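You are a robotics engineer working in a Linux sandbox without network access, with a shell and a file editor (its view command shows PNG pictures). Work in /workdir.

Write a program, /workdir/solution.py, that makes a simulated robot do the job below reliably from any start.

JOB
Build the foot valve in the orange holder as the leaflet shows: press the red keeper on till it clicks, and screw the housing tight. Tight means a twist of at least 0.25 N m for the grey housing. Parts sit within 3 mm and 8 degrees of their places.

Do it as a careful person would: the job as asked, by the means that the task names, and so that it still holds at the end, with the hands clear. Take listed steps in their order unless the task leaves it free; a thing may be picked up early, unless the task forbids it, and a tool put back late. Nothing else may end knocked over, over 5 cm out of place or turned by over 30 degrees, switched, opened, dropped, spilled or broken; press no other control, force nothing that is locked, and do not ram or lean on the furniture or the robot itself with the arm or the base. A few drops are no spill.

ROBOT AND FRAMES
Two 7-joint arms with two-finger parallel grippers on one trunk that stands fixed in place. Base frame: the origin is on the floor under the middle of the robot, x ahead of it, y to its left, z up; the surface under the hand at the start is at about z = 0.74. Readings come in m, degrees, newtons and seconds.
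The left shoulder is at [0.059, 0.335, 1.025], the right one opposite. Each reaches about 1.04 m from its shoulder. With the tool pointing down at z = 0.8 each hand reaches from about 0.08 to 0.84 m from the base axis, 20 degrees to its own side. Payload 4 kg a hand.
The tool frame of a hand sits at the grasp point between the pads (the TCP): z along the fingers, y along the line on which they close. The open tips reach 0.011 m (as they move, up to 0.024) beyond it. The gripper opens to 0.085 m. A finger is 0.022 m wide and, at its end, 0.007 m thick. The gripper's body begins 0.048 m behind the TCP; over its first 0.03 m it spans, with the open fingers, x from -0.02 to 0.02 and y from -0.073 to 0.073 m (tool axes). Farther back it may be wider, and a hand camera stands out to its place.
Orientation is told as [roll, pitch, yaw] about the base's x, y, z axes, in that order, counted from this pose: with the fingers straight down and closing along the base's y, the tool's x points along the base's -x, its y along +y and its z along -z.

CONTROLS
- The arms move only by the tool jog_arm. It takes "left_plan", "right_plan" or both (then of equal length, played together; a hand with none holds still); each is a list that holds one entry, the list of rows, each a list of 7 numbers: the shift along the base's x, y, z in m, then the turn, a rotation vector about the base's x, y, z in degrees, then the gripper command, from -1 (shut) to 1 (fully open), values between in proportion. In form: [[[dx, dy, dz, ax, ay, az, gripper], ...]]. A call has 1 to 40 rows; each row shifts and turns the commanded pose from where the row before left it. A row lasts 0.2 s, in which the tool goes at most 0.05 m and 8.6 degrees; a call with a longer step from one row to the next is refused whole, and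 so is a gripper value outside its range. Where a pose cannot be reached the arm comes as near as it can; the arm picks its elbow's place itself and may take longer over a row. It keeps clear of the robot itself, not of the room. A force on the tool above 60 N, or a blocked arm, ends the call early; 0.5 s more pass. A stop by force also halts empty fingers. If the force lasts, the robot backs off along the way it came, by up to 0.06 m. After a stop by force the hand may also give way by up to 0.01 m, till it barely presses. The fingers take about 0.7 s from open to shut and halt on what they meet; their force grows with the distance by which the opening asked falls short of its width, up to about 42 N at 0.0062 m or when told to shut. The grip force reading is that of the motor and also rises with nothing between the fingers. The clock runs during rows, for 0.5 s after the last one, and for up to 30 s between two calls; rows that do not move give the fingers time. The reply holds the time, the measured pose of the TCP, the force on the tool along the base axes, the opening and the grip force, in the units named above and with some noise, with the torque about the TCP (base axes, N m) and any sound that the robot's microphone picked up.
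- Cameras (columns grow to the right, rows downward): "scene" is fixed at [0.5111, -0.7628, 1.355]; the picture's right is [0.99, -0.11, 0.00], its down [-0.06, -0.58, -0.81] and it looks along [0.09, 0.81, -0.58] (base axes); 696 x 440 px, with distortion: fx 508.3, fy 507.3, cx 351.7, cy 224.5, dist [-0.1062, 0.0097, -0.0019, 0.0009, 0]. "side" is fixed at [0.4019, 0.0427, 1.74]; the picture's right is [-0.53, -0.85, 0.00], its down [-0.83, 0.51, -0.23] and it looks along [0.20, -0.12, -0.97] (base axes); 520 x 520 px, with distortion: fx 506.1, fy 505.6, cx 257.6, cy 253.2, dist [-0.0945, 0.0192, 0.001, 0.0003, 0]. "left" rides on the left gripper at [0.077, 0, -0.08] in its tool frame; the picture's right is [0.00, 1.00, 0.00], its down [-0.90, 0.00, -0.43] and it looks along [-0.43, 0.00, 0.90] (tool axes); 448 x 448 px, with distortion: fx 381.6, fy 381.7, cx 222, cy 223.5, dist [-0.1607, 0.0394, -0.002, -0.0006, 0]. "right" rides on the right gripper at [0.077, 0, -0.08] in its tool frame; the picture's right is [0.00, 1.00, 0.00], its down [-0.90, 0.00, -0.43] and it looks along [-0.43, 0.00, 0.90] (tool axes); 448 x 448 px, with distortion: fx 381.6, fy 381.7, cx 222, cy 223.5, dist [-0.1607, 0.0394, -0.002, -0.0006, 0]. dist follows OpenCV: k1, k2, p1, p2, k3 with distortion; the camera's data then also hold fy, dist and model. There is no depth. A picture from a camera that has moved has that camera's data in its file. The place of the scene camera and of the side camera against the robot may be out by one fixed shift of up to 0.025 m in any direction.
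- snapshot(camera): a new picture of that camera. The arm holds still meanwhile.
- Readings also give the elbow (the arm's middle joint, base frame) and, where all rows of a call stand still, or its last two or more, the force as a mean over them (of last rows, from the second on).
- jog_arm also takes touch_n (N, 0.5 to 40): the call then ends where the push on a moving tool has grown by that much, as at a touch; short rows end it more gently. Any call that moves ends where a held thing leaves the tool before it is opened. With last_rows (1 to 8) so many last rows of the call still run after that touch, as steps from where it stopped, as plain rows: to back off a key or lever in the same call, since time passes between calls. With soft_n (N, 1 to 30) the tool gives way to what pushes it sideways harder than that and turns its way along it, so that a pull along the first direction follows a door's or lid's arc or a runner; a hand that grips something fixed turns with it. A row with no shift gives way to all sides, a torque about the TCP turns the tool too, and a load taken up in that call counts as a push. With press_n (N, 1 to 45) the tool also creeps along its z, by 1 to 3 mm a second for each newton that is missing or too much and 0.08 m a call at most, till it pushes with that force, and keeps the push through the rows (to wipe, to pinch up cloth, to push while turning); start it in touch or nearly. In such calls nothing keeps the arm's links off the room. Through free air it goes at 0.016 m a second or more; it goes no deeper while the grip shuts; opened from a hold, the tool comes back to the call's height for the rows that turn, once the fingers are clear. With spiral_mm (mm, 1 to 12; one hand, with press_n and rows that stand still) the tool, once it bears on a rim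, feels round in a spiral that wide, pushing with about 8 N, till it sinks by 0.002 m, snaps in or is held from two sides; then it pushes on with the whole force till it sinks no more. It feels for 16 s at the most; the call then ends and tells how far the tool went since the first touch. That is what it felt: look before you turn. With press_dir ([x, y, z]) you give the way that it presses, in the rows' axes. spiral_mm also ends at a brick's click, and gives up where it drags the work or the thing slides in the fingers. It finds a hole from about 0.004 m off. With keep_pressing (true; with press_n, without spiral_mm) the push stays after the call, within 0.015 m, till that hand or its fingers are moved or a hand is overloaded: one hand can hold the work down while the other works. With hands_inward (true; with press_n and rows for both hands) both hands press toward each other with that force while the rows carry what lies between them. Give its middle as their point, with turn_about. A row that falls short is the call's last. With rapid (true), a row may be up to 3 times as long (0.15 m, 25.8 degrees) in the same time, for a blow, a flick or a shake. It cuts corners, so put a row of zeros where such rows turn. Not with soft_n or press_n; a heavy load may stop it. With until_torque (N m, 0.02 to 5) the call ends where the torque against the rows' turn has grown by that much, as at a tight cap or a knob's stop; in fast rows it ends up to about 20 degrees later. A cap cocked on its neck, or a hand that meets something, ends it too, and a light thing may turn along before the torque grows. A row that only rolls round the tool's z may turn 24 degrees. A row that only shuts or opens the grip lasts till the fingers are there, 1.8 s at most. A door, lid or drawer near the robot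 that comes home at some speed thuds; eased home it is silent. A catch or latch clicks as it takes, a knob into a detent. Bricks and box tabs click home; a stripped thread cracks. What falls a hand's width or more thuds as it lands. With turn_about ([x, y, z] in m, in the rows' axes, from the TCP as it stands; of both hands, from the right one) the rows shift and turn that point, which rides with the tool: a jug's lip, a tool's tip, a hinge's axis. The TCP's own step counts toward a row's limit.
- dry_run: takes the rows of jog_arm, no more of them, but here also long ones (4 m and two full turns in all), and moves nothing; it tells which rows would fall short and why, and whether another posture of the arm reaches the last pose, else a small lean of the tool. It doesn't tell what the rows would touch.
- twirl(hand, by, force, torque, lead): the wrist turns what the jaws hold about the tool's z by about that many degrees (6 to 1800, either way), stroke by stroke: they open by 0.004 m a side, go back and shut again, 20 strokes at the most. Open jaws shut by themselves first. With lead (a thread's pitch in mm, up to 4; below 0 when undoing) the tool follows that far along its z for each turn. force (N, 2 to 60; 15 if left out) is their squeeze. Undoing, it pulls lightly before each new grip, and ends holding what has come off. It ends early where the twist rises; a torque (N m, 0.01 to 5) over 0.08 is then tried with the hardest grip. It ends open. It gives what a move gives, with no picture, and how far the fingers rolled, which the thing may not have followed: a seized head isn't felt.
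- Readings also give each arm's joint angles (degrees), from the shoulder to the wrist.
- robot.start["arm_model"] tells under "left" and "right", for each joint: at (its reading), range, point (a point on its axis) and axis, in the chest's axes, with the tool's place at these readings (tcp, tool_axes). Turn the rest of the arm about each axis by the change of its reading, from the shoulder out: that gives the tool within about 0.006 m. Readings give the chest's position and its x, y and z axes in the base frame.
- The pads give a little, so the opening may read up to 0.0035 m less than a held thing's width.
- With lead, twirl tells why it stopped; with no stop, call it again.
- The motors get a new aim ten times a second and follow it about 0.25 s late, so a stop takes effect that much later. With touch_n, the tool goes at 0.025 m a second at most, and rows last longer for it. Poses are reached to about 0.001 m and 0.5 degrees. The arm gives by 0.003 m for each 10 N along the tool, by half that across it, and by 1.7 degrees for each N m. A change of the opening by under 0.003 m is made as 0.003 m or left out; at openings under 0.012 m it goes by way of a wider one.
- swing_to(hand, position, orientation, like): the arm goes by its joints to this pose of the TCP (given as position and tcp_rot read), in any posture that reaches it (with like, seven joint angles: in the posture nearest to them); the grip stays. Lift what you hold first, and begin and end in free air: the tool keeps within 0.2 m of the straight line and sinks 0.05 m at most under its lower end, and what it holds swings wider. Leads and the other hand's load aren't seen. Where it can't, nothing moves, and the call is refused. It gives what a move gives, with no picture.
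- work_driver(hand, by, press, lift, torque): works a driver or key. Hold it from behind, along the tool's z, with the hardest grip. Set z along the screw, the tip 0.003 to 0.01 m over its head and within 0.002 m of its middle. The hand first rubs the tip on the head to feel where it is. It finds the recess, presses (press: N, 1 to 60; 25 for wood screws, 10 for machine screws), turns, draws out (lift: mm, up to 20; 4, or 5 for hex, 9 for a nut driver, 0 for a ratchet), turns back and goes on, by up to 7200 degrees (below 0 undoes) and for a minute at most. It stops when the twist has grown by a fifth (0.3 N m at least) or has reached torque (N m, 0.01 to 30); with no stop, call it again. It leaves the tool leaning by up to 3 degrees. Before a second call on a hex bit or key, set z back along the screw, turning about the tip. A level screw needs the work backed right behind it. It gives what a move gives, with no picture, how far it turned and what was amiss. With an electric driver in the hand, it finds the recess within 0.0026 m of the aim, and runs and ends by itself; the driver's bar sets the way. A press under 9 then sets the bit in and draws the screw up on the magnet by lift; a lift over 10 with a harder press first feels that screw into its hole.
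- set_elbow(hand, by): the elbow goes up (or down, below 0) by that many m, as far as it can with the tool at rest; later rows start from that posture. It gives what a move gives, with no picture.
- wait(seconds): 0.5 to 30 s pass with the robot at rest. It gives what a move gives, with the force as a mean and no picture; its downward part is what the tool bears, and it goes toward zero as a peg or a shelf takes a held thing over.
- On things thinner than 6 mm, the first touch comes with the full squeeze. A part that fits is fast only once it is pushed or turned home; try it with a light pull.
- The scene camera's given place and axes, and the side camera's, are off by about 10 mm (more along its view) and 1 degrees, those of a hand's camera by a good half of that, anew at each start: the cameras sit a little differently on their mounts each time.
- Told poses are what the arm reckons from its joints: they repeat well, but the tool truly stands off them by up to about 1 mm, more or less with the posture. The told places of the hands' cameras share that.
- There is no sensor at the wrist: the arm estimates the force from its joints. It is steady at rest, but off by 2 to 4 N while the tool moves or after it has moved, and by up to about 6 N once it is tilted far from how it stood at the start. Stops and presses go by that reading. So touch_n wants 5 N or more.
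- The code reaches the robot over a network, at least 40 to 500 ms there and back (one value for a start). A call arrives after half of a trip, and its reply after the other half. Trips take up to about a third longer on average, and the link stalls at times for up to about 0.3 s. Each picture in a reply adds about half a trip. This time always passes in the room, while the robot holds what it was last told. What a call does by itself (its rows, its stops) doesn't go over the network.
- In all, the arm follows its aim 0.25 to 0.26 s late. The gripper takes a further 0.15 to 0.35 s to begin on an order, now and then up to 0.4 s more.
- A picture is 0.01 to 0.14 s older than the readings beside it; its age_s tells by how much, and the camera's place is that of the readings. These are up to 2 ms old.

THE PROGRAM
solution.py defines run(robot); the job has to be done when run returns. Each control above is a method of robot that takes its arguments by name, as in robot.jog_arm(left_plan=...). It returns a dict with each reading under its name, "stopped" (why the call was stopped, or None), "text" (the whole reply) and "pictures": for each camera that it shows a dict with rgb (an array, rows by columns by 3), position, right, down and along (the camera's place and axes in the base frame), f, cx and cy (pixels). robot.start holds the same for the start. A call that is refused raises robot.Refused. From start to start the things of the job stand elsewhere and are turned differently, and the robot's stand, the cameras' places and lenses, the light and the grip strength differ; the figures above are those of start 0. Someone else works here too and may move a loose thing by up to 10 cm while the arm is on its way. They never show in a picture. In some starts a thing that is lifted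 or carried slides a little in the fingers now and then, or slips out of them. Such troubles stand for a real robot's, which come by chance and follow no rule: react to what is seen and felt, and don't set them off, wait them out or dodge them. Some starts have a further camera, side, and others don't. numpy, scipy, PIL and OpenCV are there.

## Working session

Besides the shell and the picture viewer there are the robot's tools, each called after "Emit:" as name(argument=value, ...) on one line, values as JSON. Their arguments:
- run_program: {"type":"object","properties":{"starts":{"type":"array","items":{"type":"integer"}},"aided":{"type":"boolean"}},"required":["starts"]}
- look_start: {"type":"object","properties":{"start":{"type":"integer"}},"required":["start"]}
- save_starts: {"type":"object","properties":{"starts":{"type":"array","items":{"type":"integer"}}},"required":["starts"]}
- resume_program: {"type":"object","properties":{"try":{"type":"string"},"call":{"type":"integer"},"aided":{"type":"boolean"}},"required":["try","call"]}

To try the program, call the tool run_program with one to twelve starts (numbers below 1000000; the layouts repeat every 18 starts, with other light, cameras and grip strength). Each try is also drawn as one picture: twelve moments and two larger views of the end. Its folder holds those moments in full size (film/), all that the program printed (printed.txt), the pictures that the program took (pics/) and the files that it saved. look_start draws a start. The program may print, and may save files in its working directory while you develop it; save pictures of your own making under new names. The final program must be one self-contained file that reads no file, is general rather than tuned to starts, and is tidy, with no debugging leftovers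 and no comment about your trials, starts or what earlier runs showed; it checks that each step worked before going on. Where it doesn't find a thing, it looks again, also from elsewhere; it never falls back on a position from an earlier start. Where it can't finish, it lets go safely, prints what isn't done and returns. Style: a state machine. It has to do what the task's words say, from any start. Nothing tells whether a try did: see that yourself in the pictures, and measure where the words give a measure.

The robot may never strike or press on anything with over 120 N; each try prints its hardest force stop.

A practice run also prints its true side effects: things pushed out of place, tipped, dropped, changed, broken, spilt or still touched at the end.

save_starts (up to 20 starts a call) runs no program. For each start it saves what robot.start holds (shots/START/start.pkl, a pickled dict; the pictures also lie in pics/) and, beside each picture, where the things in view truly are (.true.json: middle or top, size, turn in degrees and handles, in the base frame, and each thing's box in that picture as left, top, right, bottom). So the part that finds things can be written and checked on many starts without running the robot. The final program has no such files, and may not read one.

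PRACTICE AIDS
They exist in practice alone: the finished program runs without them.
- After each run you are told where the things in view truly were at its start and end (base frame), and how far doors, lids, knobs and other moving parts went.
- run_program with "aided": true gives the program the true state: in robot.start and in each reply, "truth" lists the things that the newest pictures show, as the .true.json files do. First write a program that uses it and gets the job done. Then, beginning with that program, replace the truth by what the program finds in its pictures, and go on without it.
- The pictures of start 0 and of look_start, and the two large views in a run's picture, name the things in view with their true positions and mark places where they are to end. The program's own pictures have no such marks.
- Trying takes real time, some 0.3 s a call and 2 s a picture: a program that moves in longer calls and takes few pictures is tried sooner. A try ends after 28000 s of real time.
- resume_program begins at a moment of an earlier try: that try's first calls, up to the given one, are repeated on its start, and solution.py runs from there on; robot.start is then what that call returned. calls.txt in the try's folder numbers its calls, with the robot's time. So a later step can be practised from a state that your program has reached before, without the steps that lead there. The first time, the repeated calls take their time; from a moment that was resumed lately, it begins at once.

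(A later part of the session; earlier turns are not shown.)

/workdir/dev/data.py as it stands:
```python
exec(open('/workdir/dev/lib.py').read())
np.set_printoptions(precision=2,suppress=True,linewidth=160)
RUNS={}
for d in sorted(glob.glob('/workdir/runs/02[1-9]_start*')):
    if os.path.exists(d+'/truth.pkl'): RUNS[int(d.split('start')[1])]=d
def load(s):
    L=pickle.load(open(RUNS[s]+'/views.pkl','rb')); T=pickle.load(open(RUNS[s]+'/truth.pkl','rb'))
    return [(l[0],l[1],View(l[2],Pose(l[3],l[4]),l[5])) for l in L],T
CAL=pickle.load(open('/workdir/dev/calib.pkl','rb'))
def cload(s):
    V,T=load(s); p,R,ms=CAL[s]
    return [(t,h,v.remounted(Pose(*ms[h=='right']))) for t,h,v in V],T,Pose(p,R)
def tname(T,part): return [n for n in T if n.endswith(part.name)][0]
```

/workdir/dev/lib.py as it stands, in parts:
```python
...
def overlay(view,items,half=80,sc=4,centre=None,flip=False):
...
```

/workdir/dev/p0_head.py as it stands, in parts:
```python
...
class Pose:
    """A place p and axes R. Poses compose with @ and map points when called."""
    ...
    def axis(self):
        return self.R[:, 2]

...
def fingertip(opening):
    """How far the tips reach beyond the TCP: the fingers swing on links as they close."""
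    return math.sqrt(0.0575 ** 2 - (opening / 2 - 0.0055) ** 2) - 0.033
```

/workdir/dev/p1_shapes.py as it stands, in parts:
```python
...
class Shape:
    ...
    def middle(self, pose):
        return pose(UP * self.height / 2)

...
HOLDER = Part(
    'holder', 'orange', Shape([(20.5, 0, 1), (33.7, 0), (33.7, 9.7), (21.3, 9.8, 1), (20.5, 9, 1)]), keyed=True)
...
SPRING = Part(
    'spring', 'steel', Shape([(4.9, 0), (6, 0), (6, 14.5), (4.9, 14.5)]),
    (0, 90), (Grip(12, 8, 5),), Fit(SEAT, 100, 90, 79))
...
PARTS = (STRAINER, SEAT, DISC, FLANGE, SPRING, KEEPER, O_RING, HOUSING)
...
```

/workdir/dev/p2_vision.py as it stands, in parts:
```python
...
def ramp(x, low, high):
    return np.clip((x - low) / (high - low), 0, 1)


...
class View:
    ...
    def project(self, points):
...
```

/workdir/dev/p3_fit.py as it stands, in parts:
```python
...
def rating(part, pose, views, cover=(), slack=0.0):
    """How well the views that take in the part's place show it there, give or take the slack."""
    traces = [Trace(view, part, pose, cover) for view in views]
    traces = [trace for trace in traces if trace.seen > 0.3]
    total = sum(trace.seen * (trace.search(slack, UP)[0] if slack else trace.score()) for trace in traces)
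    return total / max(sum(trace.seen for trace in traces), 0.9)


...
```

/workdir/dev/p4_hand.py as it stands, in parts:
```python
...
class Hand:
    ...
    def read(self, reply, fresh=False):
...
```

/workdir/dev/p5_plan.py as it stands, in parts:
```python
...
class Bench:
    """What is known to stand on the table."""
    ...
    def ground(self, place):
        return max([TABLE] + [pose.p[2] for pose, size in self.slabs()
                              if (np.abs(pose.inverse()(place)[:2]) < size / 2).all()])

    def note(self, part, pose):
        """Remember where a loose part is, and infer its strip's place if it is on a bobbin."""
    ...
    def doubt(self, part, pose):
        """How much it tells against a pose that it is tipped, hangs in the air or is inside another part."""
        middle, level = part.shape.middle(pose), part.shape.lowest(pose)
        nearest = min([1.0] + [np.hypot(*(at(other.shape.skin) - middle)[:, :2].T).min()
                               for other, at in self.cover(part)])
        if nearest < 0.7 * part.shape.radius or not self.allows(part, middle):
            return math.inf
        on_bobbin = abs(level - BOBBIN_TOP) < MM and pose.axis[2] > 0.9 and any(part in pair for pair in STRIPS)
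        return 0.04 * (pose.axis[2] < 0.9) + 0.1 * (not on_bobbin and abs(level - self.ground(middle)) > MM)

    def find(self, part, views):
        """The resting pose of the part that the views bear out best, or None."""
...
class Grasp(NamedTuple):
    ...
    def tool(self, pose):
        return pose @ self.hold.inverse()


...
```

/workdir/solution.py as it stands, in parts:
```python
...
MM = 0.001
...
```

```bash
cd /workdir; cat > /tmp/g.py <<'E'
exec(open('dev/data.py').read())
V,T,H=cload(33); v=[v for t,h,v in V if t=='survey'][0]
im=cv2.resize(v.rgb[...,::-1],None,fx=3,fy=3,interpolation=cv2.INTER_CUBIC); im=np.clip(255*(im/255.)**.5,0,255).astype(np.uint8)
tip=fingertip(v.opening); half=v.opening/2
for x,col in((.011,(0,255,0)),(-.011,(0,0,255))):
  for s in(1,-1):
    for dy in (0,7,14,21):
        for dz in range(0,45,5):
            q=v.project(v.tool(np.array([x,s*(half+dy*MM),tip-dz*MM])))*3+1; cv2.circle(im,(int(q[0]),int(q[1])),2,col,-1)
cv2.imwrite('/tmp/a.png',im[700:])
E
python /tmp/g.py
```

```text
(no output)
```

View /tmp/a.png

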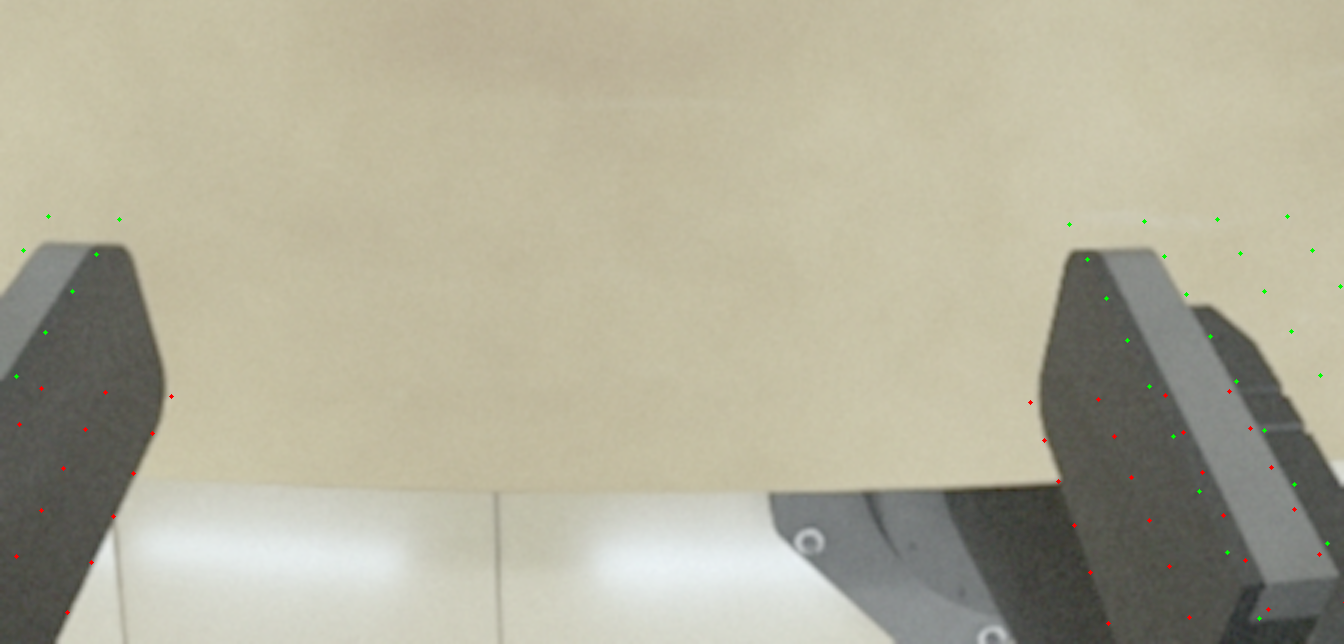

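Emit:
save_starts(starts=[44,62,80,98,116,134,41,59,77,52,70])

```text
shots/44: start.pkl, pics/000_scene.true.json, pics/000_right.true.json, pics/000_left.true.json, pics/000_side.true.json
shots/62: start.pkl, pics/000_scene.true.json, pics/000_right.true.json, pics/000_left.true.json, pics/000_side.true.json
shots/80: start.pkl, pics/000_scene.true.json, pics/000_right.true.json, pics/000_left.true.json, pics/000_side.true.json
shots/98: start.pkl, pics/000_scene.true.json, pics/000_right.true.json, pics/000_left.true.json, pics/000_side.true.json
shots/116: start.pkl, pics/000_scene.true.json, pics/000_right.true.json, pics/000_left.true.json, pics/000_side.true.json
shots/134: start.pkl, pics/000_scene.true.json, pics/000_right.true.json, pics/000_left.true.json, pics/000_side.true.json
shots/41: start.pkl, pics/000_scene.true.json, pics/000_right.true.json, pics/000_left.true.json, pics/000_side.true.json
shots/59: start.pkl, pics/000_scene.true.json, pics/000_right.true.json, pics/000_left.true.json, pics/000_side.true.json
shots/77: start.pkl, pics/000_scene.true.json, pics/000_right.true.json, pics/000_left.true.json, pics/000_side.true.json
shots/52: start.pkl, pics/000_scene.true.json, pics/000_right.true.json, pics/000_left.true.json, pics/000_side.true.json
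shots/70: start.pkl, pics/000_scene.true.json, pics/000_right.true.json, pics/000_left.true.json, pics/000_side.true.json
```

```bash
cd /workdir; python - <<'E'
import json,glob
for s in [8,44,62,80,98,116,134,5,41,59,77,16,52,70]:
    T={}
    for f in glob.glob(f'shots/{s}/pics/*.true.json'):
        for t in json.load(open(f))['things']: T[t['name']]=t
    print(s,[(n.split()[-1][:4],t['centre'],t['yaw'],t['tilt']) for n,t in T.items() if 'spring' in n or 'long' in n or 'housing' in n])
E
```

```text
8 [('spri', [0.652, -0.051, 0.746], 88.0, 90), ('hous', [0.457, 0.082, 0.766], 152.0, 90), ('stri', [0.7, -0.008, 0.751], -93.0, 0)]
44 [('spri', [0.652, -0.051, 0.746], 88.0, 90), ('hous', [0.457, 0.083, 0.766], 152.0, 90), ('stri', [0.7, -0.007, 0.751], -93.0, 0)]
62 [('spri', [0.652, -0.051, 0.746], 88.0, 90), ('hous', [0.457, 0.082, 0.766], 152.0, 90), ('stri', [0.7, -0.008, 0.751], -93.0, 0)]
80 [('spri', [0.652, -0.051, 0.746], 88.0, 90), ('hous', [0.457, 0.082, 0.766], 152.0, 90), ('stri', [0.7, -0.008, 0.751], -93.0, 0)]
98 [('spri', [0.652, -0.051, 0.746], 88.0, 90), ('hous', [0.457, 0.083, 0.766], 152.0, 90), ('stri', [0.7, -0.007, 0.751], -93.0, 0)]
116 [('spri', [0.652, -0.051, 0.746], 88.0, 90), ('hous', [0.457, 0.082, 0.766], 152.0, 90), ('stri', [0.7, -0.008, 0.751], -93.0, 0)]
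134 [('spri', [0.652, -0.051, 0.746], 88.0, 90), ('hous', [0.457, 0.082, 0.766], 152.0, 90), ('stri', [0.7, -0.008, 0.751], -93.0, 0)]
5 [('spri', [0.697, -0.125, 0.755], 106.0, 0), ('hous', [0.43, -0.033, 0.766], -151.0, 90), ('stri', [0.664, -0.107, 0.751], -71.0, 0)]
41 [('spri', [0.697, -0.126, 0.755], 106.0, 0), ('hous', [0.43, -0.033, 0.766], -151.0, 90), ('stri', [0.664, -0.107, 0.751], -71.0, 0)]
59 [('spri', [0.697, -0.125, 0.755], 106.0, 0), ('hous', [0.43, -0.033, 0.766], -151.0, 90), ('stri', [0.664, -0.107, 0.751], -71.0, 0)]
77 [('spri', [0.697, -0.125, 0.755], 106.0, 0), ('hous', [0.43, -0.033, 0.766], -151.0, 90), ('stri', [0.664, -0.107, 0.751], -71.0, 0)]
16 [('spri', [0.73, -0.174, 0.747], 52.0, 180), ('hous', [0.49, -0.055, 0.766], 77.0, 90), ('stri', [0.668, -0.16, 0.751], -90.0, 0)]
52 [('spri', [0.73, -0.174, 0.747], 52.0, 180), ('hous', [0.49, -0.055, 0.766], 77.0, 90), ('stri', [0.668, -0.16, 0.751], -90.0, 0)]
70 [('spri', [0.73, -0.174, 0.747], 52.0, 180), ('hous', [0.49, -0.055, 0.766], 77.0, 90), ('stri', [0.668, -0.16, 0.751], -90.0, 0)]
```

```bash
cd /workdir; cat > /tmp/g.py <<'E'
exec(open('dev/data.py').read())
V,T,H=cload(26); print(T['steel spring'],T['long bobbin strip'])
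b=Bench(); b.built[HOLDER]=H
vs=[v for t,h,v in V if t=='steel spring']; p=b.find(SPRING,vs); print(SPRING.shape.middle(p),p.axis)
cv2.imwrite('/tmp/a.png',np.hstack([overlay(v,[(SPRING.shape,p)],150,2) for v in vs]))
E
python /tmp/g.py
```

```text
{'name': 'steel spring', 'centre': [0.652, -0.051, 0.746], 'size': [0.012, 0.012, 0.015], 'yaw': 88.0, 'tilt': 90, 'foot_top_z': [0.738, 0.754]} {'name': 'long bobbin strip', 'centre': [0.7, -0.008, 0.751], 'size': [0.165, 0.06, 0.022], 'yaw': -93.0, 'tilt': 0, 'foot_top_z': [0.74, 0.762]}
[0.55 0.08 0.75] [0.92 0.38 0.  ]
```

View /tmp/a.png

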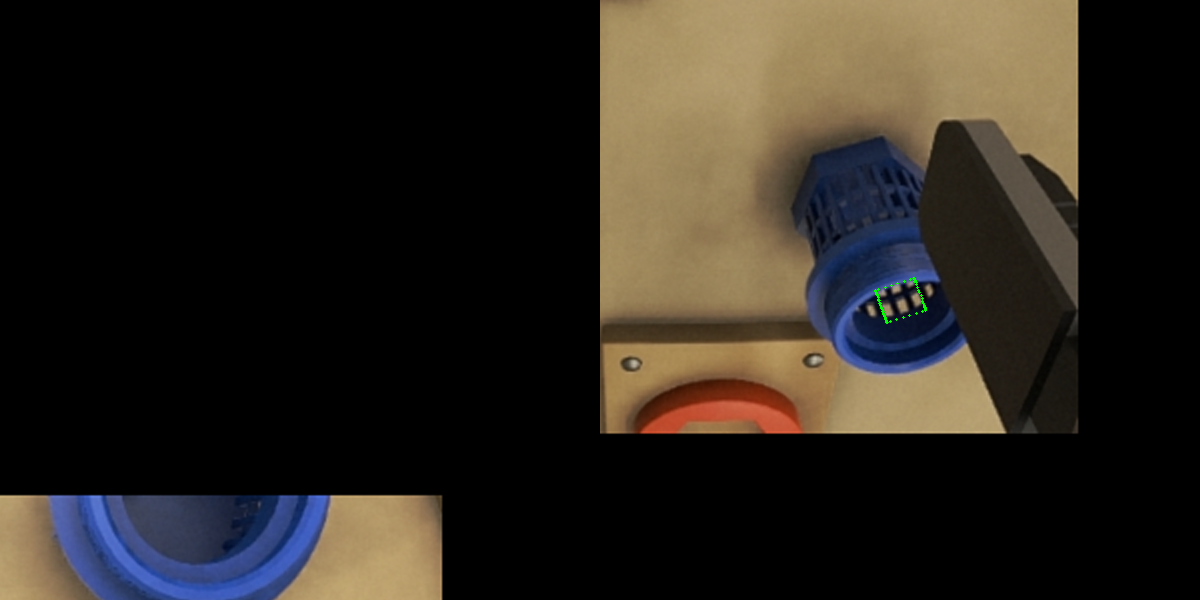

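```bash
cd /workdir; python - <<'E'
p='dev/p3_fit.py'; s=open(p).read()
s=s.replace("return total / max(sum(trace.seen for trace in traces), 0.9)","return 1.15 * total / (sum(trace.seen for trace in traces) + 0.3)")
open(p,'w').write(s)
p='dev/p5_plan.py'; s=open(p).read()
s=s.replace('''        """How much it tells against a pose that it is tipped, hangs in the air or is inside another part."""''','''        """What tells against a pose: it is inside another part, tipped, in the air or far from the last."""''')
s=s.replace('''        return 0.04 * (pose.axis[2] < 0.9) + 0.1 * (not on_bobbin and abs(level - self.ground(middle)) > MM)''','''        afloat = not on_bobbin and abs(level - self.ground(middle)) > MM
        moved = np.linalg.norm(part.shape.middle(self.loose.get(part, pose)) - middle)
        return 0.04 * (pose.axis[2] < 0.9) + 0.1 * afloat + 0.15 * ramp(moved, 0.01, 0.05)''')
open(p,'w').write(s)
E
cat > /tmp/g.py <<'E'
exec(open('dev/data.py').read())
V,T,H=cload(26); K=pickle.load(open('dev/known.pkl','rb')); N={p.name:p for p in PARTS+(HOLDER,)}
b=Bench(); b.built[HOLDER]=H
for n,p in K[26][0].items():
    if n!='holder': b.note(N[n],Pose(*p))
vs=[v for t,h,v in V if t=='steel spring']; p=b.find(SPRING,vs); print(SPRING.shape.middle(p),p.axis)
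cv2.imwrite('/tmp/a.png',np.hstack([overlay(v,[(SPRING.shape,p)],150,2) for v in vs]))
E
python /tmp/g.py
```

```text
[ 0.65 -0.05  0.75] [-1.    0.07 -0.  ]
```

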